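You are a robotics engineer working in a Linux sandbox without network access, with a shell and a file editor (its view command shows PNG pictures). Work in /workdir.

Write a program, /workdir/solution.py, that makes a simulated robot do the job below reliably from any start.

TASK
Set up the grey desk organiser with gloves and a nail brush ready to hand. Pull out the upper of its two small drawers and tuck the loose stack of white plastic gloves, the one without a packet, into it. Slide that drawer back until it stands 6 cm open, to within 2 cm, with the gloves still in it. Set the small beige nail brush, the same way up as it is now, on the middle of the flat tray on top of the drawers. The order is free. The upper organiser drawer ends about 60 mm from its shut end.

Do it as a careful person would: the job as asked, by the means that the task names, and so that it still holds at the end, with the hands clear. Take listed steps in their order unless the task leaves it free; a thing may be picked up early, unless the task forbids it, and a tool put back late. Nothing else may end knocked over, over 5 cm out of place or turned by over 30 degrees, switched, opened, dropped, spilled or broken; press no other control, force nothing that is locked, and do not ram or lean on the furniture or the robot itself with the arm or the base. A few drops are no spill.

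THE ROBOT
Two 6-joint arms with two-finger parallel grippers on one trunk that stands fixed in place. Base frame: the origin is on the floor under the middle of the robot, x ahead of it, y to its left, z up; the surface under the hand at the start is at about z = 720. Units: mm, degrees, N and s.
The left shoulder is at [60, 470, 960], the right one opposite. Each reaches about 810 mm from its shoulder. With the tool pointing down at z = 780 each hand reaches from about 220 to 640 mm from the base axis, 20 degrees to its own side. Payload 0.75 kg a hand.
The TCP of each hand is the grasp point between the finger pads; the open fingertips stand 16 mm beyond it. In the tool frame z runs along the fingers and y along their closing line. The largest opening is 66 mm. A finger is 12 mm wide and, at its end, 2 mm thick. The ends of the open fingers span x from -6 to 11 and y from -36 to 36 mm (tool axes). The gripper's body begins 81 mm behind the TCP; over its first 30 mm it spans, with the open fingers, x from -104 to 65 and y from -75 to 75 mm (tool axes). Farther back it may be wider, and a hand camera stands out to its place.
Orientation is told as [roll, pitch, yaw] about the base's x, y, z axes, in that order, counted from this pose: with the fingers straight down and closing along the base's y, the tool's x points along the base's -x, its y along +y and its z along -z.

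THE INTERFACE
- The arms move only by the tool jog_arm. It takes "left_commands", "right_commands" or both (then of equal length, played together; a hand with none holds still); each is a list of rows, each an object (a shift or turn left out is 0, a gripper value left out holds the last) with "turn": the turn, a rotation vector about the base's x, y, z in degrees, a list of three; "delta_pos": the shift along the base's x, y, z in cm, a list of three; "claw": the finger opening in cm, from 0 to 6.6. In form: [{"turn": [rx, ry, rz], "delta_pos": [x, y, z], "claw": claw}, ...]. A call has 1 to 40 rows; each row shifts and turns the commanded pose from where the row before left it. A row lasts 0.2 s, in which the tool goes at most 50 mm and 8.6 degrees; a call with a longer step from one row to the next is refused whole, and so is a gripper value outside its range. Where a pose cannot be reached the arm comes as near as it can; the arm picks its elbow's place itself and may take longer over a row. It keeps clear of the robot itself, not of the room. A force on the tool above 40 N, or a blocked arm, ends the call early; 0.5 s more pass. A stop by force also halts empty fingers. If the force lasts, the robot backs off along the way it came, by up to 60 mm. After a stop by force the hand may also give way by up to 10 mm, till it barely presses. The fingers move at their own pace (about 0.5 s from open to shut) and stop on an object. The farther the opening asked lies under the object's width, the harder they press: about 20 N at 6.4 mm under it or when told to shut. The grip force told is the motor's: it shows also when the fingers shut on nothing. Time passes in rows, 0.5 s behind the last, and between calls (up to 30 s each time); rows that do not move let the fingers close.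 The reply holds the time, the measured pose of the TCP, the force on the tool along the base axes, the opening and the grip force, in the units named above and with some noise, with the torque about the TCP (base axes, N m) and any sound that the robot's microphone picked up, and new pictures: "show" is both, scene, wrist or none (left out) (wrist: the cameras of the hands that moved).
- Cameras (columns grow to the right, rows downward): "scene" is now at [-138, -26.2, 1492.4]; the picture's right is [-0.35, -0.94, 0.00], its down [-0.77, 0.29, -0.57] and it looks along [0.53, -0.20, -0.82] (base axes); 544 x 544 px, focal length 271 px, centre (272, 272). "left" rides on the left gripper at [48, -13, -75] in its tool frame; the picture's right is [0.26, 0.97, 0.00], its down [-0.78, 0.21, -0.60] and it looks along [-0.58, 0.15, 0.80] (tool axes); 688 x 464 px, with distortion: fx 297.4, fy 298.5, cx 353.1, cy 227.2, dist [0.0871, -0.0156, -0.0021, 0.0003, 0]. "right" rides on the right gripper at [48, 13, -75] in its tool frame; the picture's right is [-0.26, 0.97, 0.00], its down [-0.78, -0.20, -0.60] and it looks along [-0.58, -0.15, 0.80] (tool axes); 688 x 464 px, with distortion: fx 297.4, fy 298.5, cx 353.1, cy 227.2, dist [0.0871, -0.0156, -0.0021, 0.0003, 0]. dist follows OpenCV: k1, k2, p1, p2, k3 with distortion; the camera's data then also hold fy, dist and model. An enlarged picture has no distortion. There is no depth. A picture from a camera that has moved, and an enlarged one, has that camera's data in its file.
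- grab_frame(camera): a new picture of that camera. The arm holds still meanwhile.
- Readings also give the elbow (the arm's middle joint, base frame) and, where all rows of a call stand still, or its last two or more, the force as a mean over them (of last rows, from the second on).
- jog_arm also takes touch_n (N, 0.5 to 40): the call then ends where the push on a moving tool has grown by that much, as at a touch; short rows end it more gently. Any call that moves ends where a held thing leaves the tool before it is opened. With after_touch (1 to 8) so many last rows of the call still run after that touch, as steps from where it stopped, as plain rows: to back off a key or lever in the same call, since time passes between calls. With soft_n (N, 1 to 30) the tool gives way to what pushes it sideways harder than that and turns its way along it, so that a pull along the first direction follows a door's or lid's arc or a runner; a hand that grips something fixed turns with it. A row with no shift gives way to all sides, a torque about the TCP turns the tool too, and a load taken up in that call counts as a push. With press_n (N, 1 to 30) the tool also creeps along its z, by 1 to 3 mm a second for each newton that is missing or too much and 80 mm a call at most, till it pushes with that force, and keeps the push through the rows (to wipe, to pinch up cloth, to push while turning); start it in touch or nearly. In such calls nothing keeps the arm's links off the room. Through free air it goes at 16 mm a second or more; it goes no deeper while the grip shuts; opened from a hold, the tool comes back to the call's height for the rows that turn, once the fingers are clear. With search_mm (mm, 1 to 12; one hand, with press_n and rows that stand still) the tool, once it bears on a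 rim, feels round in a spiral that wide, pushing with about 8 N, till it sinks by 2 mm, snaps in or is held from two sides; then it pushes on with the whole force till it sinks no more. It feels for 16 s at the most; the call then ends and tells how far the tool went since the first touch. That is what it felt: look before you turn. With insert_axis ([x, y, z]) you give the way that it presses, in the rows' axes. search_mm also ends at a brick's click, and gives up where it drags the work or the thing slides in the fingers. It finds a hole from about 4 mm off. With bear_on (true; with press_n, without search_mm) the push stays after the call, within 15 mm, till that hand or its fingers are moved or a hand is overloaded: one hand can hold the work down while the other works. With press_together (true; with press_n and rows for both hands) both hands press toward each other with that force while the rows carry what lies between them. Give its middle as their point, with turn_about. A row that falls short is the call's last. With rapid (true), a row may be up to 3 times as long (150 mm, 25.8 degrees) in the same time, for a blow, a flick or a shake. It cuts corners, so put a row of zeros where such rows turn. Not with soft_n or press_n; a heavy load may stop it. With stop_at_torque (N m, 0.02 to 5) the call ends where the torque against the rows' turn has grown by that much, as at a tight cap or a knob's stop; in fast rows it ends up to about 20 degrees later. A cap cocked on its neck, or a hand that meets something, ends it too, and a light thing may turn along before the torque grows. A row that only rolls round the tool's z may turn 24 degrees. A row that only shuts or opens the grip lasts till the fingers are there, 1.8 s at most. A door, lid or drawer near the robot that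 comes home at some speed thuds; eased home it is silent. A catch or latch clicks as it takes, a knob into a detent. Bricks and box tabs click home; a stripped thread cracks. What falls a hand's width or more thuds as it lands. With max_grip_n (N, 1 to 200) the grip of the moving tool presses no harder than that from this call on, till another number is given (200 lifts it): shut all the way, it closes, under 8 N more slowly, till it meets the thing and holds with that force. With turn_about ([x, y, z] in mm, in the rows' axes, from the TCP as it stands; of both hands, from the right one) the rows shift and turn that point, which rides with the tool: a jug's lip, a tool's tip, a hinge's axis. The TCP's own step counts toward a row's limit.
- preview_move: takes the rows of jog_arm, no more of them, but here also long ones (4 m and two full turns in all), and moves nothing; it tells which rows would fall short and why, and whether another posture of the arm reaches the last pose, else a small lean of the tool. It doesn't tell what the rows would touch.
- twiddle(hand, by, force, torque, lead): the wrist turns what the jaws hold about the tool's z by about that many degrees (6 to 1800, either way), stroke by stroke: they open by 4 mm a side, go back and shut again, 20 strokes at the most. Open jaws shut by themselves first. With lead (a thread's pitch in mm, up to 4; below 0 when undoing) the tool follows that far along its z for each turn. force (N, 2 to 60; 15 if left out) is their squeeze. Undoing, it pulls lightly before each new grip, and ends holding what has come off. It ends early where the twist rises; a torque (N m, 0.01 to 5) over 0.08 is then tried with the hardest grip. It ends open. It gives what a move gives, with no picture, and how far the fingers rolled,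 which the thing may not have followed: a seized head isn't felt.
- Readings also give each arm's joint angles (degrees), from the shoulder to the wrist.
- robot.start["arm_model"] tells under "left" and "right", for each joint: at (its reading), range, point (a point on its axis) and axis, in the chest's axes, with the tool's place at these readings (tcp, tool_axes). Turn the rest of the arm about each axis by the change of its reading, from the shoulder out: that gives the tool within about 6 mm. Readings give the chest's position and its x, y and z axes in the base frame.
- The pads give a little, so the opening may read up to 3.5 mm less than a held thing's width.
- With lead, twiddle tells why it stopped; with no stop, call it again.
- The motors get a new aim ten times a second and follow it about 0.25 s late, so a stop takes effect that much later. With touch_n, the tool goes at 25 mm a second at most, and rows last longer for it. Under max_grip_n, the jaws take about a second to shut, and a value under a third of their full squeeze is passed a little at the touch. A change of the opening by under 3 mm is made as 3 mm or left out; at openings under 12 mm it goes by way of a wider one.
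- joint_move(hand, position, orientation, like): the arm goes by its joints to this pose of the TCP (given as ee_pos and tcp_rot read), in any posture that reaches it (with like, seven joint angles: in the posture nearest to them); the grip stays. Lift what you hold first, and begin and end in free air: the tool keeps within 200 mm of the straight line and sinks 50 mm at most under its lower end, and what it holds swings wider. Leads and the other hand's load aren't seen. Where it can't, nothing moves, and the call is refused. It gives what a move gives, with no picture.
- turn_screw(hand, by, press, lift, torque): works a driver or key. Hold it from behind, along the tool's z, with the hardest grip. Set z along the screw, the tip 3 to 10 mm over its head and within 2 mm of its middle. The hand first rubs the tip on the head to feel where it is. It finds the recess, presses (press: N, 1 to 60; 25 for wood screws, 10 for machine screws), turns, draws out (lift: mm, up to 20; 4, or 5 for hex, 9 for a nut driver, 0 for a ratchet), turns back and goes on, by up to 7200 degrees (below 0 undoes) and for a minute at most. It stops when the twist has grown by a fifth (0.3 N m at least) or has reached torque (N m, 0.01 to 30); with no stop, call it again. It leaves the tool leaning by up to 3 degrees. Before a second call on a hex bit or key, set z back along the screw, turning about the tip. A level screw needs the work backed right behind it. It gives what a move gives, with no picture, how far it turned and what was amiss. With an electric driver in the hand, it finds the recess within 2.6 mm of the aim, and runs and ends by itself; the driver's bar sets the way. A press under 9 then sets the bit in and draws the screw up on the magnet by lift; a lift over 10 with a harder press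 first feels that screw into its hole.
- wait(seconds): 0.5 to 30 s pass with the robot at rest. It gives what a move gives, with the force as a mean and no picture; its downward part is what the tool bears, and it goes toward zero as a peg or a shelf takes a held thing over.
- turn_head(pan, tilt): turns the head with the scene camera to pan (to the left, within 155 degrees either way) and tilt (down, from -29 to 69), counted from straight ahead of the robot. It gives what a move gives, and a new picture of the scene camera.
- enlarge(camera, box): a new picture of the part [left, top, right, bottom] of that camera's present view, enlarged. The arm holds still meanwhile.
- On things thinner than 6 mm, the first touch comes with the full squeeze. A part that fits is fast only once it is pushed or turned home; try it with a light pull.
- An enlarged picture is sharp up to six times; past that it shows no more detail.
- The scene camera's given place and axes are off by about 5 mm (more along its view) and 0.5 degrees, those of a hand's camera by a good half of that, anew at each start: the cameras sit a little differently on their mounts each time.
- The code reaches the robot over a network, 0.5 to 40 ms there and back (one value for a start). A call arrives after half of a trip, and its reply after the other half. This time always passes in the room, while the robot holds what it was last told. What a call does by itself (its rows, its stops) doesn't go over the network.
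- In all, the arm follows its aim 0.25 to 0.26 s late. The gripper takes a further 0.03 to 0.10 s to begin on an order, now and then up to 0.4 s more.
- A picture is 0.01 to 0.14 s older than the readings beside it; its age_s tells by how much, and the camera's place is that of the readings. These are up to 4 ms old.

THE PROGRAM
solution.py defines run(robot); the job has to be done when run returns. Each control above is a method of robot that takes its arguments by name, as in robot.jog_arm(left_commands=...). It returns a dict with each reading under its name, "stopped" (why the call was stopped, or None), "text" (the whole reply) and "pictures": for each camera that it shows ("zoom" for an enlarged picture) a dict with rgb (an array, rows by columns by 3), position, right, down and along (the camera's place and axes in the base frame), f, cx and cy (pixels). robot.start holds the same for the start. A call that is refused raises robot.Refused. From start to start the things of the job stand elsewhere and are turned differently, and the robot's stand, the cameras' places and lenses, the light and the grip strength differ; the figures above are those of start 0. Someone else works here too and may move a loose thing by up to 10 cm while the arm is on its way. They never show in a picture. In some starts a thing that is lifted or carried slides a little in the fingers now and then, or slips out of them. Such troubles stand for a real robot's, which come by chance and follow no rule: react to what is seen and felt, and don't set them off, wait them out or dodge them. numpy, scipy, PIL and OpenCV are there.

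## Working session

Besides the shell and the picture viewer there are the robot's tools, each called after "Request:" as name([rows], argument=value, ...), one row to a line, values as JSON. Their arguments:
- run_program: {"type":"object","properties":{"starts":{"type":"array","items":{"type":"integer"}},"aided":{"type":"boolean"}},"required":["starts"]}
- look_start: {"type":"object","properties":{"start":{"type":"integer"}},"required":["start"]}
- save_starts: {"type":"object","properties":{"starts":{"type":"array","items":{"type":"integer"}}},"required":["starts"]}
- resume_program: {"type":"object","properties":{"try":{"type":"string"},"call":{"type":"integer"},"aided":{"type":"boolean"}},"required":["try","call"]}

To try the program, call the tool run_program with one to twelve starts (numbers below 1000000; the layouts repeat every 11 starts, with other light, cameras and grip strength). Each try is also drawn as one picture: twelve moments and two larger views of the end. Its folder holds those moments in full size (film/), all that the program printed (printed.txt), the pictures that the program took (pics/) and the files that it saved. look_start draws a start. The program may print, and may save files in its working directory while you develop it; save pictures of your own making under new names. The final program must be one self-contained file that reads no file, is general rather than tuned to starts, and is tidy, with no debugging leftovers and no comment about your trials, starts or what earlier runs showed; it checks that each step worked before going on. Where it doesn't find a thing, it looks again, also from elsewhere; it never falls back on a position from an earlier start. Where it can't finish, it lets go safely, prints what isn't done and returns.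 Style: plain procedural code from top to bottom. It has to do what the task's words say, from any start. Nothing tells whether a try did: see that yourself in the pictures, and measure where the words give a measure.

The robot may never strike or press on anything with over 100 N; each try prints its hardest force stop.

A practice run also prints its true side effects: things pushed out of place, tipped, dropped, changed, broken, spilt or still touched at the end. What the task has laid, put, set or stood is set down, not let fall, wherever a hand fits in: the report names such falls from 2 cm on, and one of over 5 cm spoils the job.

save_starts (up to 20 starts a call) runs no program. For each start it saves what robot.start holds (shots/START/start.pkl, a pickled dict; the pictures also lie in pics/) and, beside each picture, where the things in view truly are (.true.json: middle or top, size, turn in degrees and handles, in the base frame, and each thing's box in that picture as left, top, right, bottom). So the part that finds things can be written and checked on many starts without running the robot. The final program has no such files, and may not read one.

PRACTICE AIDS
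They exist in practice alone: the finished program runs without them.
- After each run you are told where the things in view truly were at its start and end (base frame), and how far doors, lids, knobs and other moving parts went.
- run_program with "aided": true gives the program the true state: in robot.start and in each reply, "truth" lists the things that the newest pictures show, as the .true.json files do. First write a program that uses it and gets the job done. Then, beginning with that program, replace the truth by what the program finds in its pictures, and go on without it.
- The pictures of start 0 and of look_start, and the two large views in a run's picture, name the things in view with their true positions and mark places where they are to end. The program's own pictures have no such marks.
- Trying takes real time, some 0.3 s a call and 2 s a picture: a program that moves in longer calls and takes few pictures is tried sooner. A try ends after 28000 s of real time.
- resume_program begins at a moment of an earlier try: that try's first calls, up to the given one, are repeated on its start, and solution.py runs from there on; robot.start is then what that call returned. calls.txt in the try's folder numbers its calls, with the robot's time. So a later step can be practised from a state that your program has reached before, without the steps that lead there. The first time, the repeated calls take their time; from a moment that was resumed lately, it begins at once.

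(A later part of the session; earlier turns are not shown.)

```bash
cd /workdir; cat src/a_arm.py src/b_see.py
```

```text
import cv2
import numpy as np
from scipy.ndimage import map_coordinates
from scipy.optimize import least_squares
from scipy.spatial.transform import Rotation

HANDS = ("left", "right")
SIDE = {"left": -1, "right": 1}
SHOULDER = {"left": np.array([60., 470., 960.]), "right": np.array([60., -470., 960.])}
UPPER_ARM, FOREARM, WRIST_TO_TCP = np.array([60., 0., 300.]), 300., 199.7
TOOL_DOWN = np.diag([-1., 1., -1.])
WRIST_TO_TOOL = np.array([[0., 0., 1.], [0., 1., 0.], [-1., 0., 0.]])
FINGERTIP = np.array([4.6, 0., 14.])      # in the tool frame
OPEN = 66.
TABLE = 720.
PLATE_EDGE, PLATE_HALF, PLATE_TOP = 165., 540., 810.      # the plate that the arms are mounted on
UP = np.array([0., 0., 1.])

# A joint rests off its aim by its give under gravity, plus or minus its friction (degrees).
GIVE = np.array([0., -.2, -.12, -.57, -.28, 0.])
FRICTION = np.array([.15, .5, .38, .17, .24, .08])
LOAD_FRICTION = np.array([0., .095, 0., 0., 0., 0.])


class Setback(Exception):
    """A step did not work; it may be tried again after a new look."""


# ---------------------------------------------------------------- geometry

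def unit(v):
    return v / np.linalg.norm(v, axis=-1, keepdims=True)


def wrap(angle, period=360.):
    return (angle + period / 2) % period - period / 2


def rot_x(angle):
    c, s = np.cos(np.radians(angle)), np.sin(np.radians(angle))
    return np.array([[1, 0, 0], [0, c, -s], [0, s, c]])


def rot_y(angle):
    c, s = np.cos(np.radians(angle)), np.sin(np.radians(angle))
    return np.array([[c, 0, s], [0, 1, 0], [-s, 0, c]])


def rot_z(angle):
    c, s = np.cos(np.radians(angle)), np.sin(np.radians(angle))
    return np.array([[c, -s, 0], [s, c, 0], [0, 0, 1]])


def from_vector(turn):
    return Rotation.from_rotvec(turn, degrees=True).as_matrix()


def to_vector(matrix):
    return Rotation.from_matrix(matrix).as_rotvec(degrees=True)


def bearing(v):
    return np.degrees(np.arctan2(v[1], v[0]))


def tool_axes(heading, lean, roll=0.):
    """Fingers pointing down, then swung up by lean toward heading, and rolled about themselves."""
    return rot_z(heading) @ rot_y(-lean) @ TOOL_DOWN @ rot_z(roll)


# ---------------------------------------------------------------- kinematics

def arm_links(hand, q):
    """Elbow, wrist, tool axes and joint axes at the joint angles q."""
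    side = SIDE[hand]
    waist = rot_z(side * q[0])
    elbow = SHOULDER[hand] + waist @ rot_y(q[1]) @ UPPER_ARM
    fore = waist @ rot_y(q[1] + q[2] - 90)
    rolled = fore @ rot_x(side * q[3])
    R = rolled @ rot_y(q[4]) @ WRIST_TO_TOOL @ rot_z(side * q[5])
    axes = np.array([side * UP, waist[:, 1], waist[:, 1], side * fore[:, 0], rolled[:, 1], side * R[:, 2]])
    return elbow, elbow + FOREARM * fore[:, 0], R, axes


def forward(hand, q):
    _, wrist, R, _ = arm_links(hand, q)
    return wrist + WRIST_TO_TCP * R[:, 2], R


def inverse(hand, p, R):
    """Both wrist postures that reach a pose; none where it is out of reach."""
    side = SIDE[hand]
    wrist = p - WRIST_TO_TCP * R[:, 2] - SHOULDER[hand]
    upper = np.linalg.norm(UPPER_ARM)
    c = (wrist @ wrist - upper ** 2 - FOREARM ** 2) / (2 * upper * FOREARM)
    if abs(c) >= 1:
        return []
    bend, crank = np.arccos(c), np.arctan2(UPPER_ARM[0], UPPER_ARM[2])
    lift = np.arctan2(np.hypot(*wrist[:2]), wrist[2]) - np.arctan2(FOREARM * np.sin(bend), upper + FOREARM * c)
    waist, shoulder, elbow = bearing(wrist), np.degrees(lift - crank), np.degrees(bend + crank)
    M = (rot_z(waist) @ rot_y(shoulder + elbow - 90)).T @ R
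    postures = []
    for flip in (1, -1):
        pitch = flip * np.degrees(np.arccos(np.clip(M[0, 2], -1, 1)))
        roll = np.degrees(np.arctan2(flip * M[1, 2], -flip * M[2, 2]))
        spin = bearing(((rot_x(roll) @ rot_y(pitch) @ WRIST_TO_TOOL).T @ M)[:, 0])
        postures.append(np.array([side * waist, shoulder, elbow, side * roll, pitch, side * spin]))
    return postures


def nearest_posture(hand, p, R, near):
    postures = [near + wrap(q - near) for q in inverse(hand, p, R)]
    return min(postures, key=lambda q: np.abs(q - near).sum()) if postures else None


def gravity_torques(hand, q):
    elbow, wrist, R, axes = arm_links(hand, q)
    shoulder = SHOULDER[hand]
    pivots = np.array([shoulder, shoulder, elbow, wrist, wrist, wrist])
    torques = np.zeros(6)
    for centre, mass, joints in (((shoulder + elbow) / 2, .8, 2), ((elbow + wrist) / 2, .7, 3), (wrist + 100 * R[:, 2], .8, 6)):
        torques[:joints] += mass * (np.cross(centre - pivots, -UP) * axes).sum(1)[:joints] / 100
    return torques


def sag_and_friction(arm, q):
    torques = gravity_torques(arm["hand"], q)
    return GIVE * torques, FRICTION + LOAD_FRICTION * np.abs(torques)


# ---------------------------------------------------------------- moving the arms

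def read_pose(reply, hand):
    R = Rotation.from_euler("xyz", reply[hand + "_tcp_rot"], degrees=True).as_matrix() @ TOOL_DOWN
    return np.array(reply[hand + "_ee_pos"], float), R


def take_readings(arm, reply):
    hand = arm["hand"]
    rough = np.delete(np.array(reply[hand + "_joint angles"], float), 2)
    exact = nearest_posture(hand, *read_pose(reply, hand), rough)
    arm["q"] = exact if exact is not None and np.abs(exact - rough).max() < 1 else rough
    arm["width"] = reply[hand + "_gripper_width"]
    arm["force"] = np.array(reply[hand + "_wrist_force"], float)


def forget_calibration(arm):
    arm.update(sightings=[], offsets=np.zeros(6), shift=np.zeros(3), lens=nominal_lens_place(arm["hand"]), lens_axes=nominal_lens_axes(arm["hand"]))


def new_arm(robot, hand):
    arm = dict(robot=robot, hand=hand, aim=read_pose(robot.start, hand), load=0., way_out=None)
    forget_calibration(arm)
    take_readings(arm, robot.start)
    return arm


def true_pose(arm, q=None):
    """Where the tool really is at the read joint angles, by the calibration."""
    p, R = forward(arm["hand"], (arm["q"] if q is None else q) + arm["offsets"])
    return p + arm["shift"], R


def joints_for(arm, p, R, near):
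    """The joint readings at which the tool really is at this pose."""
    q = nearest_posture(arm["hand"], p - arm["shift"], R, near + arm["offsets"])
    return None if q is None else q - arm["offsets"]


def straight_way(arm, start, p, R, step, turn_step=6.):
    """Joint angles along the straight line from the joint angles start to a pose; None where it leaves the reach."""
    p0, R0 = true_pose(arm, start)
    turn = to_vector(R @ R0.T)
    count = int(max(1, np.ceil(np.linalg.norm(p - p0) / step), np.ceil(np.linalg.norm(turn) / turn_step)))
    way = [start]
    for t in np.arange(1, count + 1) / count:
        way.append(joints_for(arm, p0 + t * (p - p0), from_vector(t * turn) @ R0, way[-1]))
        if way[-1] is None:
            return None
    return way[1:]


def check_stop(arm, reply):
    if reply["stopped"]:
        arm["aim"] = read_pose(reply, arm["hand"])
        raise Setback("the %s arm was stopped: %s" % (arm["hand"], reply["stopped"]))


def send(arm, rows, **options):
    reply = arm["robot"].jog_arm(**{arm["hand"] + "_commands": rows}, **options)
    take_readings(arm, reply)
    check_stop(arm, reply)
    return reply


def rows_to(arm, q):
    """Rows that take the commanded pose to the joint angles q."""
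    p, R = forward(arm["hand"], q)
    shift, turn = p - arm["aim"][0], to_vector(R @ arm["aim"][1].T)
    count = int(max(1, np.ceil(np.linalg.norm(shift) / 48), np.ceil(np.linalg.norm(turn) / 8.4)))
    arm["aim"] = (p, R)
    return [{"delta_pos": (shift / count / 10).tolist(), "turn": (turn / count).tolist()} for _ in range(count)]


def follow(arm, way, **options):
    """Lead the joints along a way, aiming ahead of each by its sag and friction."""
    q = arm["q"]
    sag, friction = sag_and_friction(arm, q)
    aim = nearest_posture(arm["hand"], *arm["aim"], q)
    lead = np.zeros(6) if aim is None else np.clip((aim - q - sag) / friction, -2.5, 2.5)
    moving = np.abs(way[-1] - q) > 1.5
    if moving.any():
        lead = np.where(moving, np.clip(lead, -1, 1), lead)
    rows = []
    for goal in way:
        pull = np.clip((goal - q) / .08, -2, 2)
        lead = np.where(pull > 0, np.maximum(lead, np.minimum(lead + pull, 1)), np.minimum(lead, np.maximum(lead + pull, -1)))
        sag, friction = sag_and_friction(arm, goal)
        rows += rows_to(arm, goal + sag + lead * friction)
        q = goal
    for first in range(0, len(rows), 40):
        send(arm, rows[first:first + 40], **options)


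def glide(arm, p, R=None, step=25., **options):
    """Move the tool in a straight line, step mm a row."""
    R = true_pose(arm)[1] if R is None else R
    way = straight_way(arm, arm["q"], np.asarray(p, float), R, step)
    if way is None:
        raise Setback("a pose is out of the %s arm's reach" % arm["hand"])
    follow(arm, way, **options)


def reach(arm, p, R, step=25., within=1.5, tries=4):
    """Glide through free air and correct until the fingertips are there. Returns how far off they are."""
    for _ in range(tries):
        glide(arm, p, R, step)
        now, axes = true_pose(arm)
        miss = np.linalg.norm(now + axes @ FINGERTIP - p - R @ FINGERTIP)
        if miss < within:
            break
    return miss


def swing(arm, q):
    """Go by the joints, through free air, to the joint angles q."""
    sag, friction = sag_and_friction(arm, q)
    aim = q + sag + friction * np.clip(q - arm["q"], -1, 1)
    p, R = forward(arm["hand"], aim)
    angles = Rotation.from_matrix(R @ TOOL_DOWN).as_euler("xyz", degrees=True)
    reply = arm["robot"].joint_move(hand=arm["hand"], position=p.tolist(), orientation=angles.tolist(), like=np.insert(aim, 2, 0).tolist())
    take_readings(arm, reply)
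    arm["aim"] = (p, R)
    check_stop(arm, reply)


def grip(arm, opening, **options):
    send(arm, [{"claw": opening / 10}, {}], **options)


# ---------------------------------------------------------------- pictures

def make_view(picture):
    """A picture without distortion, with its camera matrix K, axes R and place C."""
    K = np.array([[picture["f"], 0, picture["cx"]], [0, picture.get("fy", picture["f"]), picture["cy"]], [0, 0, 1.]])
    rgb = picture["rgb"]
    if np.any(picture.get("dist", 0)):
        rgb = cv2.undistort(rgb, K, np.array(picture["dist"], float))
    U, _, V = np.linalg.svd(np.column_stack([picture["right"], picture["down"], picture["along"]]))
    grey = rgb.astype(np.float32).mean(2)
    return dict(rgb=rgb, grey=grey, K=K, R=U @ V, C=np.array(picture["position"], float), hidden=np.zeros(grey.shape, bool))


def project(K, R, C, points):
    X = (points - C) @ R
    return X[..., :2] / np.maximum(X[..., 2:], 1e-3) * [K[0, 0], K[1, 1]] + K[:2, 2]


def rays(K, R, pixels):
    pixels = np.asarray(pixels, float)
    return np.concatenate([(pixels - K[:2, 2]) / [K[0, 0], K[1, 1]], np.ones(pixels.shape[:-1] + (1,))], -1) @ R.T


def pixels_of(view, points):
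    return project(view["K"], view["R"], view["C"], np.asarray(points, float))


def on_level(view, pixels, z):
    """Where the pixels' rays meet the level z."""
    D = rays(view["K"], view["R"], pixels)
    return view["C"] + D * (z - view["C"][2]) / np.minimum(D[..., 2:], -1e-3)


def look_up(image, pixels):
    return map_coordinates(image, [pixels[..., 1].ravel(), pixels[..., 0].ravel()], order=1, cval=0).reshape(pixels.shape[:-1])


def edge_strength(view, sigma, pixels, normals, contrast):
    """How well the picture shows an edge with this normal; contrast tells the brighter side, if not 0."""
    if ("slope", sigma) not in view:
        smooth = cv2.GaussianBlur(np.sqrt(view["grey"] + 4), (0, 0), sigma)
        view["slope", sigma] = [cv2.Sobel(smooth, cv2.CV_32F, dx, 1 - dx) * sigma / 8 for dx in (1, 0)]
    gx, gy = (look_up(slope, pixels) for slope in view["slope", sigma])
    along = gx * normals[..., 0] + gy * normals[..., 1]
    across = np.abs(gy * normals[..., 0] - gx * normals[..., 1])
    return np.where(contrast == 0, np.abs(along), along * np.sign(contrast)) - 1.5 * across


def nearest_edges(view, sigma, pixels, normals, contrast, span):
    """For each pixel, how far along its normal the best edge lies, and that edge's weight."""
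    s = np.arange(-span, span + .01, .5)
    S = edge_strength(view, sigma, pixels[:, None] + s[None, :, None] * normals[:, None], normals[:, None], contrast[:, None])
    peak = np.zeros_like(S, bool)
    peak[:, 1:-1] = (S[:, 1:-1] >= S[:, :-2]) & (S[:, 1:-1] > S[:, 2:]) & (S[:, 1:-1] > .06)
    value = np.where(peak, S * np.exp(-.5 * (s / (.6 * span)) ** 2), 0)
    i, k = np.arange(len(pixels)), np.clip(value.argmax(1), 1, len(s) - 2)
    before, at, after = S[i, k - 1], S[i, k], S[i, k + 1]
    offset = s[k] + .5 * np.clip(.5 * (before - after) / np.minimum(before - 2 * at + after, -1e-6), -1, 1)
    return offset, np.where(value.max(1) > 0, np.clip(at / .6, 0, 1), 0)


def edge_normals(K, R, C, points, directions):
    d = project(K, R, C, points + directions) - project(K, R, C, points)
    return unit(np.stack([-d[..., 1], d[..., 0]], -1) + 1e-9)


def jacobian(residual, x):
    r = residual(x)
    return r, np.stack([(residual(x + 1e-3 * e) - r) / 1e-3 for e in np.eye(len(x))], 1)


def fill_hull(mask, pixels):
    cv2.fillConvexPoly(mask, cv2.convexHull(np.clip(pixels, -4000, 4000).astype(np.int32)), 1)


# ---------------------------------------------------------------- the hand cameras

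def nominal_lens_axes(hand):
    along = unit(np.array([-.5765, -SIDE[hand] * .1527, .8027]))
    right = np.array([-SIDE[hand] * .256, .9667, 0])
    right = unit(right - along * (right @ along))
    return np.column_stack([right, np.cross(along, right), along])


def nominal_lens_place(hand):
    return np.array([48., SIDE[hand] * 12.6, -74.8])


def lens_place_by_fingers(arm, views):
    """The camera's place in the tool frame, from the outline of the dark, open fingers against the brightest of these views."""
    points, directions, inside = [], [], []
    for s in (1, -1):
        y = OPEN / 2
        outline = (((9.5, y, 14), (-.2, y, 14.1), 10, .2, .8), ((-.2, y, 14.1), (-9.4, y, -30), 12, .05, .4),
                   ((9.5, y + 1, 14), (15.7, y + 12.7, -15), 16, .05, .8))
        for a, b, count, first, last in outline:
            a, b = np.multiply(a, [1, s, 1]), np.multiply(b, [1, s, 1])
            points += list(a + np.linspace(first, last, count)[:, None] * (b - a))
            directions += [unit(b - a)] * count
            inside += [(2, s * (y + 3), -5)] * count
    points, directions, inside = np.array(points), np.array(directions), np.array(inside)
    K, R, nominal = views[0]["K"], arm["lens_axes"], nominal_lens_place(arm["hand"])
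    brightest, normals = dict(grey=np.max([view["grey"] for view in views], 0)), edge_normals(K, R, nominal, points, directions)
    contrast = -np.sign(((project(K, R, nominal, inside) - project(K, R, nominal, points)) * normals).sum(1))
    tried = nominal + np.stack(np.meshgrid(*[np.arange(-9, 9.1, .75)] * 3), -1).reshape(-1, 1, 3)
    C = tried[np.clip(edge_strength(brightest, 2., project(K, R, tried, points), normals, contrast), 0, 1.2).sum(1).argmax(), 0]
    for span in (4, 3):
        pixels = project(K, R, C, points)
        offset, weight = nearest_edges(brightest, 1.3, pixels, normals, contrast, span)
        target = (pixels * normals).sum(1) + offset
        C = least_squares(lambda c: weight * ((project(K, R, c, points) * normals).sum(1) - target), C, loss="soft_l1").x
    return C


def finger_mask(view, arm):
    mask = np.zeros(view["grey"].shape, np.uint8)
    blade = [(9.5, 0, 14), (9.5, 1.5, 14), (-.2, 0, 14), (-.2, 1.5, 14), (-16, 0, -60), (-16, 32, -60), (25, 32, -60), (25, 0, -60)]
    root = [(22, 0, -22), (22, 32, -22), (36, 0, -45), (36, 32, -45), (10, 0, -70), (10, 32, -70)]
    for s in (1, -1):
        for part in (blade, root):
            points = (np.array(part, float) + [0, arm["width"] / 2, 0]) * [1, s, 1]
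            fill_hull(mask, project(view["K"], arm["lens_axes"], arm["lens"], points))
    mask[[0, -1]] = mask[:, [0, -1]] = 1
    mask[view["grey"] == 0] = 1
    return cv2.dilate(mask, np.ones((9, 9), np.uint8)) > 0


def place_camera(view, arm):
    p, R = true_pose(arm, view["q"])
    view.update(R=R @ arm["lens_axes"], C=p + R @ arm["lens"])


def hand_view(arm):
    """A new picture from a hand, with the camera where the calibration puts it."""
    take_readings(arm, arm["robot"].wait(seconds=.5))
    view = make_view(arm["robot"].grab_frame(camera=arm["hand"])["pictures"][arm["hand"]])
    view.update(q=arm["q"], hidden=finger_mask(view, arm))
    place_camera(view, arm)
    return view


# ---------------------------------------------------------------- the organiser
# Its frame: origin on the table under the middle of the drawer fronts; u inward, v to the left, w up.

LIP_DEPTH, LIP_HEIGHT = 5.8, 100.3
DRAWER_FLOOR, DRAWER_RIM, DRAWER_HALF = 58., 100.8, 46.5
TRAY_MIDDLE = np.array([92., 0., 106.])


def organiser_model(opening):
    """The organiser as convex blocks: their face normals, face offsets and edges."""
    f = -opening
    boxes = [(0, 184, -55, -52, 0, 113), (0, 184, 52, 55, 0, 113), (181, 184, -231, 55, 0, 113), (0, 184, -231, 55, 0, 3),
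             (0, 184, -53, 53, 104, 106), (0, 3, -53, 53, 105, 113), (1, 184, -53, 53, 53.5, 56.2), (1, 184, -53, 53, 2, 5.2),
             (0, 3, -230, -54, 0, 43.5), (51, 54, -229, -54, 0, 54.5), (107.3, 110.3, -229, -54, 0, 83.3),
             (1, 51, -115.3, -112.3, 0, 41), (1, 51, -173.9, -170.9, 0, 41),
             (0, 176, -48.5, 48.5, 5, 49.8), (-LIP_DEPTH, 1, -48.5, 48.5, 48, 50.6),
             (f, f + 2, -48.5, 48.5, 56, DRAWER_RIM), (f, f + 176, -48.5, 48.5, 56, DRAWER_FLOOR),
             (f, f + 176, -48.5, -DRAWER_HALF, 56, DRAWER_RIM), (f, f + 176, DRAWER_HALF, 48.5, 56, DRAWER_RIM),
             (f - LIP_DEPTH, f + 1, -48.5, 48.5, 99, 101.6)]
    sloped = [(0, 17, -231, -228, 0, 45, 54.5), (17, 184, -231, -228, 0, 54.5, 113)]
    u0, u1, v0, v1, w0, front_top, back_top = np.array([b + b[-1:] for b in boxes] + sloped, float).T
    slope = (back_top - front_top) / (u1 - u0)
    normals = np.tile(np.array([(-1, 0, 0), (1, 0, 0), (0, -1, 0), (0, 1, 0), (0, 0, -1), (0, 0, 1.)]), (len(u0), 1, 1))
    normals[:, 5, 0] = -slope
    corners = np.stack([np.c_[u, v, w] for u, top in ((u0, front_top), (u1, back_top)) for v in (v0, v1) for w in (w0, top)], 1)
    pairs = [(i, i | bit) for i in range(8) for bit in (1, 2, 4) if not i & bit]
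    return normals, np.c_[-u0, u1, -v0, v1, -w0, front_top - slope * u0], corners[:, pairs].reshape(-1, 2, 3)


def cast(model, C, D):
    """How far each ray goes till it meets the model, and the block and the face that it meets."""
    normals, offsets, _ = model
    slant = (D @ normals.reshape(-1, 3).T).reshape(len(D), -1, 6)
    slant = np.where(np.abs(slant) < 1e-9, 1e-9, slant)
    t = (offsets - normals @ C) / slant
    entries = np.where(slant < 0, t, -np.inf)
    near, far = entries.max(2), np.where(slant > 0, t, np.inf).min(2)
    near = np.where((near < far) & (near > 0), near, np.inf)
    i, k = np.arange(len(D)), near.argmin(1)
    return near[i, k], k, entries[i, k].argmax(1)


def shade(model, C, D):
    """The brightness to expect along each ray: 0 for the table, NaN for what lies beyond it."""
    t, block, face = cast(model, C, D)
    free, top = np.isinf(t), face == 5
    u, v, w = (C + D * np.where(free, -C[2] / np.minimum(D[:, 2], -1e-3), t)[:, None]).T
    light = np.where(top, 1., .74)
    pocket = (v < -54.9) & (v > -230) & (u > 1) & (u < 183) & ~top
    below_rim = model[1][block, 5] - u * model[0][block, 5, 0] - w
    light[pocket] = np.clip(.88 - below_rim[pocket] / 30, .5, 1)
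    light[(v < -54.9) & (w < 4) & top] = .35
    light[(np.abs(v) < 46.1) & (u < 1) & (np.abs(w - DRAWER_FLOOR) < 1) & top] = .7
    light[(np.abs(v) < 52.5) & (u > .5) & (w < 104.1)] = .25
    return np.where(free, np.where((u < 205) & (np.abs(v) < 700), 0., np.nan), light)


def visible_edges(view, R, C, model, spacing=7):
    """Points on the model's edges that should show from the camera R, C, with the edges' direction and contrast."""
    K, edges = view["K"], model[2]
    spans, middles = edges[:, 1] - edges[:, 0], edges.mean(1) - C
    seen_length = np.linalg.norm(np.cross(spans, unit(middles)), axis=1) * K[0, 0] / np.linalg.norm(middles, axis=1)
    counts = np.where(np.linalg.norm(spans, axis=1) > 8, np.ceil(seen_length / spacing), 0).astype(int)
    edge = np.repeat(np.arange(len(edges)), counts)
    points = edges[edge, 0] + np.concatenate([(np.arange(n) + .5) / max(n, 1) for n in counts])[:, None] * spans[edge]
    pixels = project(K, R, C, points)
    keep = ((points - C) @ R[:, 2] > 20) & (pixels > 6).all(1) & (pixels < np.array(view["grey"].shape[::-1]) - 7).all(1)
    keep[keep] = ~view["hidden"][pixels[keep, 1].astype(int), pixels[keep, 0].astype(int)]
    if keep.any():
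        keep[keep] = cast(model, C, unit(points[keep] - C))[0] > np.linalg.norm(points[keep] - C, axis=1) - .3
    if not keep.any():
        return np.zeros((0, 3)), np.zeros((0, 3)), np.zeros(0)
    points, pixels, directions = points[keep], pixels[keep], unit(spans[edge[keep]])
    normals = edge_normals(K, R, C, points, directions)
    aside = np.maximum(.6 * K[0, 0] / np.linalg.norm(points - C, axis=1), .8)[:, None] * normals
    ahead, behind = (shade(model, C, unit(rays(K, R, pixels + s * aside))) for s in (1, -1))
    contrast = np.nan_to_num(ahead - behind)
    shown = np.flatnonzero((np.abs(contrast) > .2) | (np.isnan(ahead) != np.isnan(behind)))
    key = np.c_[np.round(pixels / 3), np.round(np.abs(normals[:, 0]) * 4), np.sign(contrast * normals.sum(1))]
    shown = shown[np.unique(key[shown], axis=0, return_index=True)[1]]
    return points[shown], directions[shown], contrast[shown]


def edge_score(view, sigma, pixels, normals, contrast):
    """The share, 0 to 1, of the expected edges that the picture shows."""
    full = .12 + 1.2 * contrast ** 2
    size = np.array(view["grey"].shape[::-1])
    inside = np.clip(pixels, 0, size - 1).astype(int)
    unseen = (pixels < 0).any(-1) | (pixels >= size).any(-1) | view["hidden"][inside[..., 1], inside[..., 0]]
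    strength = np.clip(edge_strength(view, sigma, pixels, normals, contrast), 0, full)
    return np.where(unseen, .25 * full, strength).sum(-1) / full.sum(-1)


def camera_candidates(view, R, C, model, degrees, mm):
    """A few camera poses, within degrees and mm of R, C, from which the model matches the picture well."""
    points, directions, contrast = visible_edges(view, R, C, model, 12)
    if len(points) < 10:
        return [(R, C)]
    K, middle, random = view["K"], points.mean(0), np.random.default_rng(0)
    normals, distance = edge_normals(K, R, C, points, directions), np.linalg.norm(C - middle)

    def poses(G):      # columns: a turn of the camera (3), an orbit round the model (2), a step back (1)
        orbit = from_vector(G[:, 3:4] * R[:, 0] + G[:, 4:5] * R[:, 1])
        return orbit @ R @ from_vector(G[:, :3]), middle + (orbit @ (C - middle)) * (1 + G[:, 5:] / distance)

    def scores(G, sigma):
        axes, places = poses(G)
        return edge_score(view, sigma, project(K, axes, places[:, None], points), normals[None], contrast[None])

    swing_angle = np.degrees(mm / distance)
    steps = np.arange(-degrees - swing_angle, degrees + swing_angle + .01, .9)
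    turns = np.stack(np.meshgrid(steps, steps, [-degrees / 2, 0, degrees / 2]), -1).reshape(-1, 3)
    G = np.c_[turns, np.zeros_like(turns)]
    score = scores(G, 3.5)
    spread = np.array([.6, .6, degrees / 3, swing_angle / 2, swing_angle / 2, mm / 2])
    for sigma, scale in ((3.5, 1), (3.5, .7), (2., .5), (2., .35), (2., .2)):
        best = G[np.argsort(-score)[:25]]
        G = np.vstack([best, np.repeat(best, 20, 0) + random.normal(size=(20 * len(best), 6)) * spread * scale])
        score = scores(G, sigma)
    chosen = []
    for i in np.argsort(-score)[:120]:
        if len(chosen) < 4 and all(np.abs((G[i] - G[j]) / spread).max() > .7 for j in chosen):
            chosen.append(i)
    return list(zip(*poses(G[chosen])))


def refine_camera(view, R, C, model, prior=(15., 6.)):
    """Pull the camera pose till the model's edges lie on the picture's."""
    K, R0, C0, stiffness = view["K"], R, C, 1 / np.repeat(prior, 3) ** 2
    for k, (sigma, span) in enumerate(((2., 7), (2., 5), (1.3, 4), (1.3, 3), (1.3, 2))):
        if k % 2 == 0:
            points, directions, contrast = visible_edges(view, R, C, model)
        if len(points) < 30:
            return dict(score=0.)
        pixels, normals = project(K, R, C, points), edge_normals(K, R, C, points, directions)
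        offset, weight = nearest_edges(view, sigma, pixels, normals, contrast, span)
        target = (pixels * normals).sum(1) + offset
        for _ in range(3):
            r, J = jacobian(lambda x: (project(K, from_vector(x[3:]) @ R, C + x[:3], points) * normals).sum(1) - target, np.zeros(6))
            w = weight * (.3 + np.abs(contrast)) / (1 + (3 * r / span) ** 2) / (span / 2) ** 2
            information = J.T @ (J * w[:, None]) + np.diag(stiffness)
            x = -np.linalg.solve(information, J.T @ (w * r) + stiffness * np.r_[C - C0, to_vector(R @ R0.T)])
            R, C = from_vector(x[3:]) @ R, C + x[:3]
    return dict(R=R, C=C, cov=np.linalg.inv(information), score=edge_score(view, 1.3, project(K, R, C, points), normals, contrast))


def fit_organiser(view, box, opening, degrees, mm):
    """The camera's pose in the organiser's frame, searched round where the organiser box is thought to be."""
    model = organiser_model(opening)
    candidates = camera_candidates(view, box["axes"].T @ view["R"], box["axes"].T @ (view["C"] - box["origin"]), model, degrees, mm)
    return max((refine_camera(view, R, C, model) for R, C in candidates), key=lambda fit: fit["score"])


def at(box, u, v, w):
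    return box["origin"] + box["axes"] @ np.array([u, v, w], float)


def calibrate(arm):
    """Fit the joints' offsets, the base's shift and the camera's mounting to the arm's sightings of the organiser.

    Returns the misfit of each sighting, in standard deviations."""
    hand, nominal = arm["hand"], nominal_lens_axes(arm["hand"])

    def misfits(x):
        errors = []
        for view, fit, box in arm["sightings"]:
            p, R = forward(hand, view["q"] + x[:6])
            R, C = box["axes"].T @ R @ from_vector(x[9:]) @ nominal, box["axes"].T @ (p + x[6:9] + R @ arm["lens"] - box["origin"])
            root = np.linalg.cholesky(np.linalg.inv(9 * fit["cov"] + np.diag([1., 1., 1., .04, .04, .04])))
            errors.append(root.T @ np.r_[fit["C"] - C, to_vector(fit["R"] @ R.T)])
        return np.array(errors)

    x, spread = np.zeros(12), np.array([.8, .5, .4, 2., 2., 3.5, 12., 12., 6., .35, .35, .35])
    for loss in ("linear", "soft_l1"):
        arm["lens"] = lens_place_by_fingers(arm, [view for view, _, _ in arm["sightings"]])
        x = least_squares(lambda x: np.r_[x / spread, misfits(x).ravel()], x, loss=loss, f_scale=1.5).x
        arm.update(offsets=x[:6], shift=x[6:9], lens_axes=from_vector(x[9:]) @ nominal)
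    return np.abs(misfits(x)).max(1)
```

```bash
cd /workdir; cat src/c_find.py src/d_plan.py
```

```text
def new_box(x, y, yaw):
    return dict(origin=np.array([x, y, TABLE]), axes=rot_z(yaw))


def camera_in(box, view):
    return box["axes"].T @ view["R"], box["axes"].T @ (view["C"] - box["origin"])


def placement_scores(view, edges, placements, sigma):
    """How well the organiser's edges match at each of these placements (x, y, yaw) on the table."""
    points, directions, contrast = edges
    turns = from_vector(placements[:, 2:] * UP)
    R = turns.transpose(0, 2, 1) @ view["R"]
    C = (view["C"] - np.c_[placements[:, :2], np.full(len(turns), TABLE)])[:, None] @ turns
    return edge_score(view, sigma, project(view["K"], R, C, points), edge_normals(view["K"], R, C, points, directions), contrast[None])


def organiser_guesses(view, opening):
    """The likeliest placements of the organiser in an overview, its drawers facing more or less toward the camera."""
    model, found = organiser_model(opening), []
    grid = np.stack(np.meshgrid(np.arange(260., 760., 13), np.arange(-760., 760., 13)), -1).reshape(-1, 2)
    ahead = bearing((grid - view["C"][:2]).T)
    sample = on_level(view, view["K"][:2, 2], TABLE)
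    for turn in np.arange(-81., 82., 6):
        box = new_box(*sample[:2], bearing(sample - view["C"]) + turn)
        points, directions, contrast = visible_edges(view, *camera_in(box, view), model, 6)
        strong = np.abs(contrast) > .5
        placements = np.c_[grid, ahead + turn]
        found.append(np.c_[placements, placement_scores(view, (points[strong], directions[strong], contrast[strong]), placements, 2.)])
    found = np.vstack(found)
    guesses = []
    for guess in found[np.argsort(-found[:, 3])[:3000], :3]:
        if len(guesses) < 5 and all(np.linalg.norm((guess - other) / [45, 45, 20]) > 1 for other in guesses):
            guesses.append(guess)
    return [new_box(*guess) for guess in guesses]


def settle_organiser(view, box, opening):
    """Shift and turn the organiser on the table till it fits an enlarged view. Returns it with its score."""
    model, random = organiser_model(opening), np.random.default_rng(0)
    best = np.array([[*box["origin"][:2], bearing(box["axes"][:, 0])]])
    for sigma, spread in ((6., 14.), (6., 7.), (4., 4.), (2.5, 2.), (2., 1.), (1.5, .5)):
        edges = visible_edges(view, *camera_in(new_box(*best[0]), view), model, 10)
        if len(edges[0]) < 30:
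            return box, 0.
        tried = np.vstack([best, best[random.integers(len(best), size=500)] + random.normal(size=(500, 3)) * spread * [1, 1, .4]])
        scores = placement_scores(view, edges, tried, sigma)
        best = tried[np.argsort(-scores)[:12]]
    return new_box(*best[0]), scores.max()


def drawer_opening(view, R, C):
    """How far the upper drawer stands open, seen from the camera R, C in the organiser's frame: by light and shade, then by edges."""
    region = np.zeros(view["grey"].shape, np.uint8)
    fill_in_front(region, dict(view, R=R, C=C), np.array([(u, v, w) for u in (-155, 10) for v in (-60, 60) for w in (0, 113)]))
    pixels = np.argwhere((region > 0) & ~view["hidden"])[:, ::-1].astype(float)
    if len(pixels) < 300:
        raise Setback("the drawer is not in view")
    pixels = pixels[np.random.default_rng(0).choice(len(pixels), 2500)]
    D, seen = unit(rays(view["K"], R, pixels)), np.sqrt(look_up(cv2.GaussianBlur(view["grey"], (0, 0), 1), pixels))

    def shading(opening):
        return np.corrcoef(np.nan_to_num(shade(organiser_model(opening), C, D)), seen)[0, 1]

    def edges(opening):
        points, directions, contrast = visible_edges(view, R, C, organiser_model(opening), 6)
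        front = (points[:, 0] < 4 - opening) & (np.abs(points[:, 1]) < 50) & (points[:, 2] > 55)
        if front.sum() < 5:
            return 0.
        points, directions, contrast = points[front], directions[front], contrast[front]
        return edge_score(view, 1.3, project(view["K"], R, C, points), edge_normals(view["K"], R, C, points, directions), contrast)

    rough = max(np.arange(0., 148., 3), key=shading)
    return max(np.arange(max(rough - 6, 0), rough + 6.1), key=edges)


def organiser_mask(view, box, opening, margin):
    mask = np.zeros(view["grey"].shape, np.uint8)
    for us, vs, ws in (((0, 184), (-231, 55), (0, 113)), ((-opening - LIP_DEPTH, 0), (-48.5, 48.5), (50, 102))):
        grown = [(low - margin, high + margin) for low, high in (us, vs, ws)]
        corners = np.array([at(box, u, v, w) for u in grown[0] for v in grown[1] for w in grown[2]])
        fill_in_front(mask, view, corners)
    return mask > 0


def fill_in_front(mask, view, corners):
    """Fill the outline of the part of a convex body that lies in front of the camera."""
    t = np.linspace(0, 1, 25)[:, None, None, None]
    points = (corners[:, None] * t + corners[None] * (1 - t)).reshape(-1, 3)
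    points = points[(points - view["C"]) @ view["R"][:, 2] > 20]
    if len(points) > 2:
        fill_hull(mask, pixels_of(view, points))


def plate_mask(view):
    """Where the robot's mounting plate hides the table."""
    mask = np.zeros(view["grey"].shape, np.uint8)
    fill_in_front(mask, view, np.array([(x, y, z) for x in (-200, PLATE_EDGE + 15) for y in (-700, 700) for z in (PLATE_TOP - 15, PLATE_TOP + 5)]))
    return mask > 0


# ---------------------------------------------------------------- the brush and the gloves

BRUSH_SIZE, BRUSH_WOOD = np.array([95., 36., 34.]), 19.


def tints(view):
    """Per pixel: how much redder than green and than blue it is, against the picture's general cast."""
    logs = np.log(cv2.GaussianBlur(view["rgb"].astype(np.float32), (0, 0), .8) + 8)
    lit = ~view["hidden"] & (view["grey"] > 25)
    pairs = np.stack([logs[..., 0] - logs[..., 1], logs[..., 0] - logs[..., 2]])
    plain = lit & (pairs[1] < .35)
    return pairs - (np.median(pairs[:, plain], axis=1)[:, None, None] if plain.any() else 0)


def wood_patches(view):
    """Masks of the patches that have the colour of the brush's wood."""
    over_green, over_blue = tints(view)
    count, labels, stats, _ = cv2.connectedComponentsWithStats(((over_green > .15) & (over_blue > .38) & ~view["hidden"]).astype(np.uint8))
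    return [labels == k for k in sorted(range(1, count), key=lambda k: -stats[k, 4])[:6] if stats[k, 4] >= 15]


def brush_outline():
    """Points round the brush's wooden back, from the middle of its bristles' ends."""
    angles, points = np.radians(np.arange(0, 91, 22.5)), []
    for inset, z in ((3.5, 0), (1, -1.2), (0, -4), (0, 3 - BRUSH_WOOD), (2, -BRUSH_WOOD)):
        quarter = BRUSH_SIZE[:2] / 2 - 10 + (10 - inset) * np.c_[np.cos(angles), np.sin(angles)]
        points += [np.c_[quarter * signs, np.full(len(angles), BRUSH_SIZE[2] + z)] for signs in ((1, 1), (1, -1), (-1, 1), (-1, -1))]
    return np.vstack(points)


def fit_brush(view, wood, pose_of, starts, scale):
    """Fit the brush's outline to a wood mask. pose_of(x) gives the brush's place and axes. Returns x and the overlap."""
    border = cv2.dilate(view["hidden"].astype(np.uint8), np.ones((5, 5), np.uint8)) > 0
    border[:2] = border[-2:] = border[:, :2] = border[:, -2:] = True
    rim = np.argwhere(wood & (cv2.erode(wood.astype(np.uint8), cv2.getStructuringElement(cv2.MORPH_CROSS, (3, 3))) == 0) & ~border)[:, ::-1]
    if len(rim) < 8:
        return starts[0], 0.
    rim, outline, angles = rim[::max(1, len(rim) // 200)], brush_outline(), np.radians(np.arange(0, 360, 3))
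    normals = np.array([np.cos(angles), np.sin(angles)])

    def silhouette(x):
        place, axes = pose_of(x)
        return pixels_of(view, place + outline @ axes.T)

    def residual(x, start):
        return np.r_[(rim @ normals - (silhouette(x) @ normals).max(0)).max(1) + .5, (x - start) / scale]

    results = []
    for start in starts:
        x = least_squares(residual, start, args=(start,), loss="soft_l1", max_nfev=40).x
        drawn = np.zeros(wood.shape, np.uint8)
        fill_hull(drawn, np.round(silhouette(x)))
        drawn = (drawn > 0) & ~view["hidden"]
        results.append((x, (drawn & wood).sum() / max((drawn | wood).sum(), 1)))
    return max(results, key=lambda result: result[1])


def see_brush(view, level):
    """The brush standing on its bristles on this level: its place, yaw and how well it fits; None if not in view."""
    best = None
    for wood in wood_patches(view):
        spots = on_level(view, np.argwhere(wood)[:, ::-1], level + BRUSH_SIZE[2] - 5)[:, :2]
        middle, size, angle = cv2.minAreaRect(spots.astype(np.float32))
        if not (25 < max(size) < 260 and min(size) > 12):
            continue
        starts = [np.array([*middle, angle + turn]) for turn in (0, 90)]
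        x, overlap = fit_brush(view, wood, lambda x: (np.array([x[0], x[1], level]), rot_z(x[2])), starts, np.array([40., 40., 60.]))
        if overlap > .5 and (best is None or overlap > best["overlap"]):
            best = dict(place=np.array([x[0], x[1], level]), yaw=x[2], overlap=overlap)
    return best


def table_grey(view, usable):
    """How bright the bare, dark table is in this view."""
    rows, columns = np.nonzero(usable[::4, ::4])
    spots = on_level(view, 4 * np.c_[columns, rows], TABLE)
    near = (spots[:, 0] > 100) & (spots[:, 0] < 600) & (np.abs(spots[:, 1]) < 650)
    return np.percentile(view["grey"][4 * rows[near], 4 * columns[near]], 30) if near.sum() > 50 else np.inf


def see_gloves(view, covered):
    """The plain white sheet on the table, outside the mask covered; None if not in view. The packet is larger and printed."""
    usable = ~view["hidden"] & ~covered
    grey, table = cv2.GaussianBlur(view["grey"], (0, 0), .8), table_grey(view, usable)
    over_green, over_blue = tints(view)
    white = usable & (grey > 1.75 * table + 10) & (over_blue < .2)
    count, labels, stats, _ = cv2.connectedComponentsWithStats(white.astype(np.uint8))
    bare, sheets = (usable & (grey < 1.75 * table + 10)).astype(np.float32), []
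    for k in np.flatnonzero(stats[1:, 4] >= 30) + 1:
        contour = max(cv2.findContours((labels == k).astype(np.uint8), cv2.RETR_EXTERNAL, cv2.CHAIN_APPROX_NONE)[0], key=len)[:, 0]
        outline = cv2.convexHull(on_level(view, contour, TABLE + 3)[:, :2].astype(np.float32))[:, 0]
        moments, (_, size, angle) = cv2.moments(outline), cv2.minAreaRect(outline)
        if not (2000 < moments["m00"] < 26000 and max(size) < 230 and min(size) > 35):
            continue
        middle = np.array([moments["m10"] / moments["m00"], moments["m01"] / moments["m00"], TABLE + 3])
        inside = np.zeros(grey.shape, np.uint8)
        fill_hull(inside, contour)
        inside = (inside > 0) & usable
        blueness = (over_green - over_blue)[inside]
        plain = np.mean(blueness > np.percentile(blueness, 30) + .09) < .03
        edged = look_up(bare, contour + 6 * unit(contour - contour.mean(0) + 1e-6)).mean()
        on_table = 80 < middle[0] < 720 and abs(middle[1]) < 640 and edged > .5
        if plain and on_table and white[inside].mean() > .6 and np.median(grey[labels == k]) > 2.6 * table:
            sheets.append(dict(place=middle, outline=outline, area=moments["m00"], yaw=angle + 90 * (size[1] > size[0]),
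                               square=max(size) < 1.25 * min(size), edged=edged))
    return max(sheets, key=lambda sheet: sheet["area"], default=None)


# ---------------------------------------------------------------- planning the arms' ways

LOWEST = np.array([-171., -100., 42., -171., -101., -171.])
HIGHEST = np.array([171., 66., 170., 171., 122., 171.])
PARK = np.array([0., -50., 100., 0., 100., -90.])
PALM_BALLS = np.array([(0, 0, -200, 38), (0, 0, -165, 36), (0, 0, -125, 36), (46, 0, -80, 22), (-58, 0, -118, 26), (-82, 0, -118, 26)]
                      + [(x, y, -93, 16) for x in (-14, 14) for y in (-61, -30, 0, 30, 61)], float)
FINGER_BALLS = np.array([(6, 10, -60, 20), (4, 8, -35, 14), (3, 5, -10, 10), (4.6, 1, 10, 5)], float)


def obstacles(world):
    """The room as blocks: each one's origin, axes, lowest corner and highest corner."""
    base, side = (np.zeros(3), np.eye(3)), PLATE_HALF
    blocks = [(*base, (-2e3, -2e3, 0), (2e3, 2e3, TABLE))]
    if world["box"]:
        frame = world["box"]["origin"], world["box"]["axes"]
        side = max(side, *(abs(at(world["box"], u, v, 0)[1]) for u in (0, 184) for v in (-231, 55)))
        blocks += [(*frame, (0, -231, 0), (184, 55, 113)), (*frame, (-world["opening"] - LIP_DEPTH, -49, 50), (0, 49, 102)),
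                   (*frame, (222, -2e3, 0), (2e3, 2e3, 2e3)), (*frame, (0, -2e3, 0), (222, -260, 200))]
    if world["brush"]:
        blocks.append((world["brush"]["place"], rot_z(world["brush"]["yaw"]), BRUSH_SIZE * [-.5, -.5, 0], BRUSH_SIZE * [.5, .5, 1]))
    for front, beyond in ((2e3, side), (PLATE_EDGE, PLATE_HALF)):      # unseen walls may stand beside the robot
        blocks += [(*base, (-2e3, beyond + 35, 0), (front, 2e3, 2e3)), (*base, (-2e3, -2e3, 0), (front, -beyond - 35, 2e3))]
    return [np.array(column, float) for column in zip(*blocks)]


def arm_balls(hand, q, width):
    """The arm as balls (x, y, z, radius): those of the fingers' ends last."""
    elbow, wrist, R, _ = arm_links(hand, q)
    finger = FINGER_BALLS + [0, width / 2, 0, 0]
    tool = np.vstack([PALM_BALLS, np.hstack([finger, finger * [1, -1, 1, 1]]).reshape(-1, 4)])
    links = [(*(elbow + t * (wrist - elbow)), 42 - 10 * t) for t in (0, .3, .6, .8)]
    return np.vstack([links, np.c_[wrist + (tool[:, :3] + WRIST_TO_TCP * UP) @ R.T, tool[:, 3]]])


def gap(balls, origins, axes, low, high):
    beyond = np.abs((balls[None, :, :3] - origins[:, None]) @ axes - (low + high)[:, None] / 2) - (high - low)[:, None] / 2
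    return (np.linalg.norm(np.maximum(beyond, 0), axis=2) + np.minimum(beyond.max(2), 0) - balls[:, 3]).min()


def clearance(arm, q, room, width, touching=False, load=0.):
    """The arm's least distance from the room and the mounting plate. The ends of touching fingers don't count."""
    balls = arm_balls(arm["hand"], q + arm["offsets"], width)
    plate = np.zeros((1, 3)), np.eye(3)[None], np.array([[-300., -600., PLATE_TOP - 25]]), np.array([[PLATE_EDGE, 600., PLATE_TOP]])
    from_plate = min(gap(balls, *plate), gap(arm_balls(arm["hand"], q, width), *plate)) - 8
    balls = (balls[:-4] if touching else balls) + [*arm["shift"], 0]
    if load:
        balls = np.vstack([balls, [*(true_pose(arm, q)[0] - (load - 50) * UP), 50]])
    return min(from_plate, gap(balls, *room))


def strain(q):
    """0 for an easy posture; it grows toward a straight elbow, a straight wrist and the joints' ends."""
    margins = np.minimum(q - LOWEST, HIGHEST - q)
    if margins.min() < 0 or abs(q[4]) < 12:
        return np.inf
    return (max(0, 70 - q[2]) / 14) ** 2 + (max(0, 30 - abs(q[4])) / 10) ** 2 + ((np.maximum(0, 12 - margins) / 10) ** 2).sum()


def plan(arm, room, poses, width):
    """The cost of working through poses (place, axes, touching) in one posture, and the joint angles at the first."""
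    best = np.inf, None
    for first in inverse(arm["hand"], poses[0][0] - arm["shift"], poses[0][1]):
        way = [first - arm["offsets"]]
        for p, R, _ in poses[1:]:
            way.append(joints_for(arm, p, R, way[-1]))
            if way[-1] is None or way[-1][4] * first[4] < 0 or np.abs(way[-1] - way[-2]).max() > 75:
                break
        else:
            cost = max(strain(q) for q in way)
            if cost < best[0]:
                least = min(clearance(arm, q, room, width, pose[2]) for q, pose in zip(way, poses))
                cost += (max(0, 30 - least) / 12) ** 2 if least > 7 else np.inf
                best = min(best, (cost, way[0]), key=lambda choice: choice[0])
    return best


def cheapest(choices, what):
    """The choice of least cost; each is a tuple that begins with its cost."""
    best = min(choices, key=lambda choice: choice[0], default=(np.inf,))
    if np.isinf(best[0]):
        raise Setback("no arm can " + what)
    return best


def between(a, b, step):
    count = int(max(1, np.ceil(np.abs(b - a).max() / step)))
    return [a + (b - a) * t / count for t in range(1, count + 1)]


def route(arm, world, goal):
    """The shortest of some ways by the joints to the joint angles goal that keeps well clear."""
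    room, start = obstacles(world), arm["q"]

    def lifted(q, angle):
        return np.maximum(q - [0, angle, 0, 0, 0, 0], LOWEST)

    def room_along(way):
        points = [q for a, b in zip([start] + way, way) for q in between(a, b, 5)]
        return min(clearance(arm, q, room, arm["width"], load=arm["load"]) for q in points)

    wanted = min(35., *(clearance(arm, q, room, arm["width"], load=arm["load"]) - 2 for q in (start, goal)))
    ways = [[goal]]
    for angle in (10, 25):
        ways += [[lifted(goal, angle), goal], [lifted(start, angle), goal], [lifted(start, angle), lifted(goal, angle), goal]]
    for fold in (np.array([-5., 85.]), PARK[1:3]):
        over_start, over_goal = (np.r_[q[0], fold, q[3:]] for q in (start, goal))
        ways += [[over_goal, goal], [over_start, goal], [over_start, over_goal, goal], [lifted(start, 10), over_goal, goal]]
    for way in ways:
        if room_along(way) >= wanted:
            return way
    way = max(ways, key=room_along)
    if room_along(way) < min(wanted, 10):
        raise Setback("the %s arm has no free way" % arm["hand"])
    return way


def travel(arm, world, goal):
    """Take the arm through free air to the joint angles goal."""
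    for corner in route(arm, world, goal):
        for q in between(arm["q"], corner, 70):
            if abs(q[4]) > 8 and np.abs(q - arm["q"]).max() > 2:
                swing(arm, q)


def looking_at(arm, target, R, distance):
    """The pose, with the tool axes R, from which the hand's camera sees the target just over the fingertips."""
    axes = arm["lens_axes"]
    return target - R @ (arm["lens"] + distance * unit(axes[:, 2] - .27 * axes[:, 1])), R, False


def view_postures(arm, world, target, facing, distances):
    """Easy postures, with their cost, from which the hand's camera looks down at the target, toward the bearing facing."""
    room, found = obstacles(world), []
    for lean in (0, 20, 40, 60):
        for heading in np.arange(0, 360, 30) if lean else [0]:
            for roll in np.arange(0, 360, 45):
                R = tool_axes(heading, lean, roll)
                gaze = unit(target - looking_at(arm, target, R, 1e4)[0])
                if -.94 < gaze[2] < -.45 and abs(wrap(bearing(gaze) - facing)) < 65:
                    for distance in distances:
                        cost, q = plan(arm, room, [looking_at(arm, target, R, distance)], OPEN)
                        if cost < 2 and clearance(arm, q, room, OPEN) > 40:
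                            found.append((cost + (distance - distances[0]) / 100, q))
                            break
    return found
```

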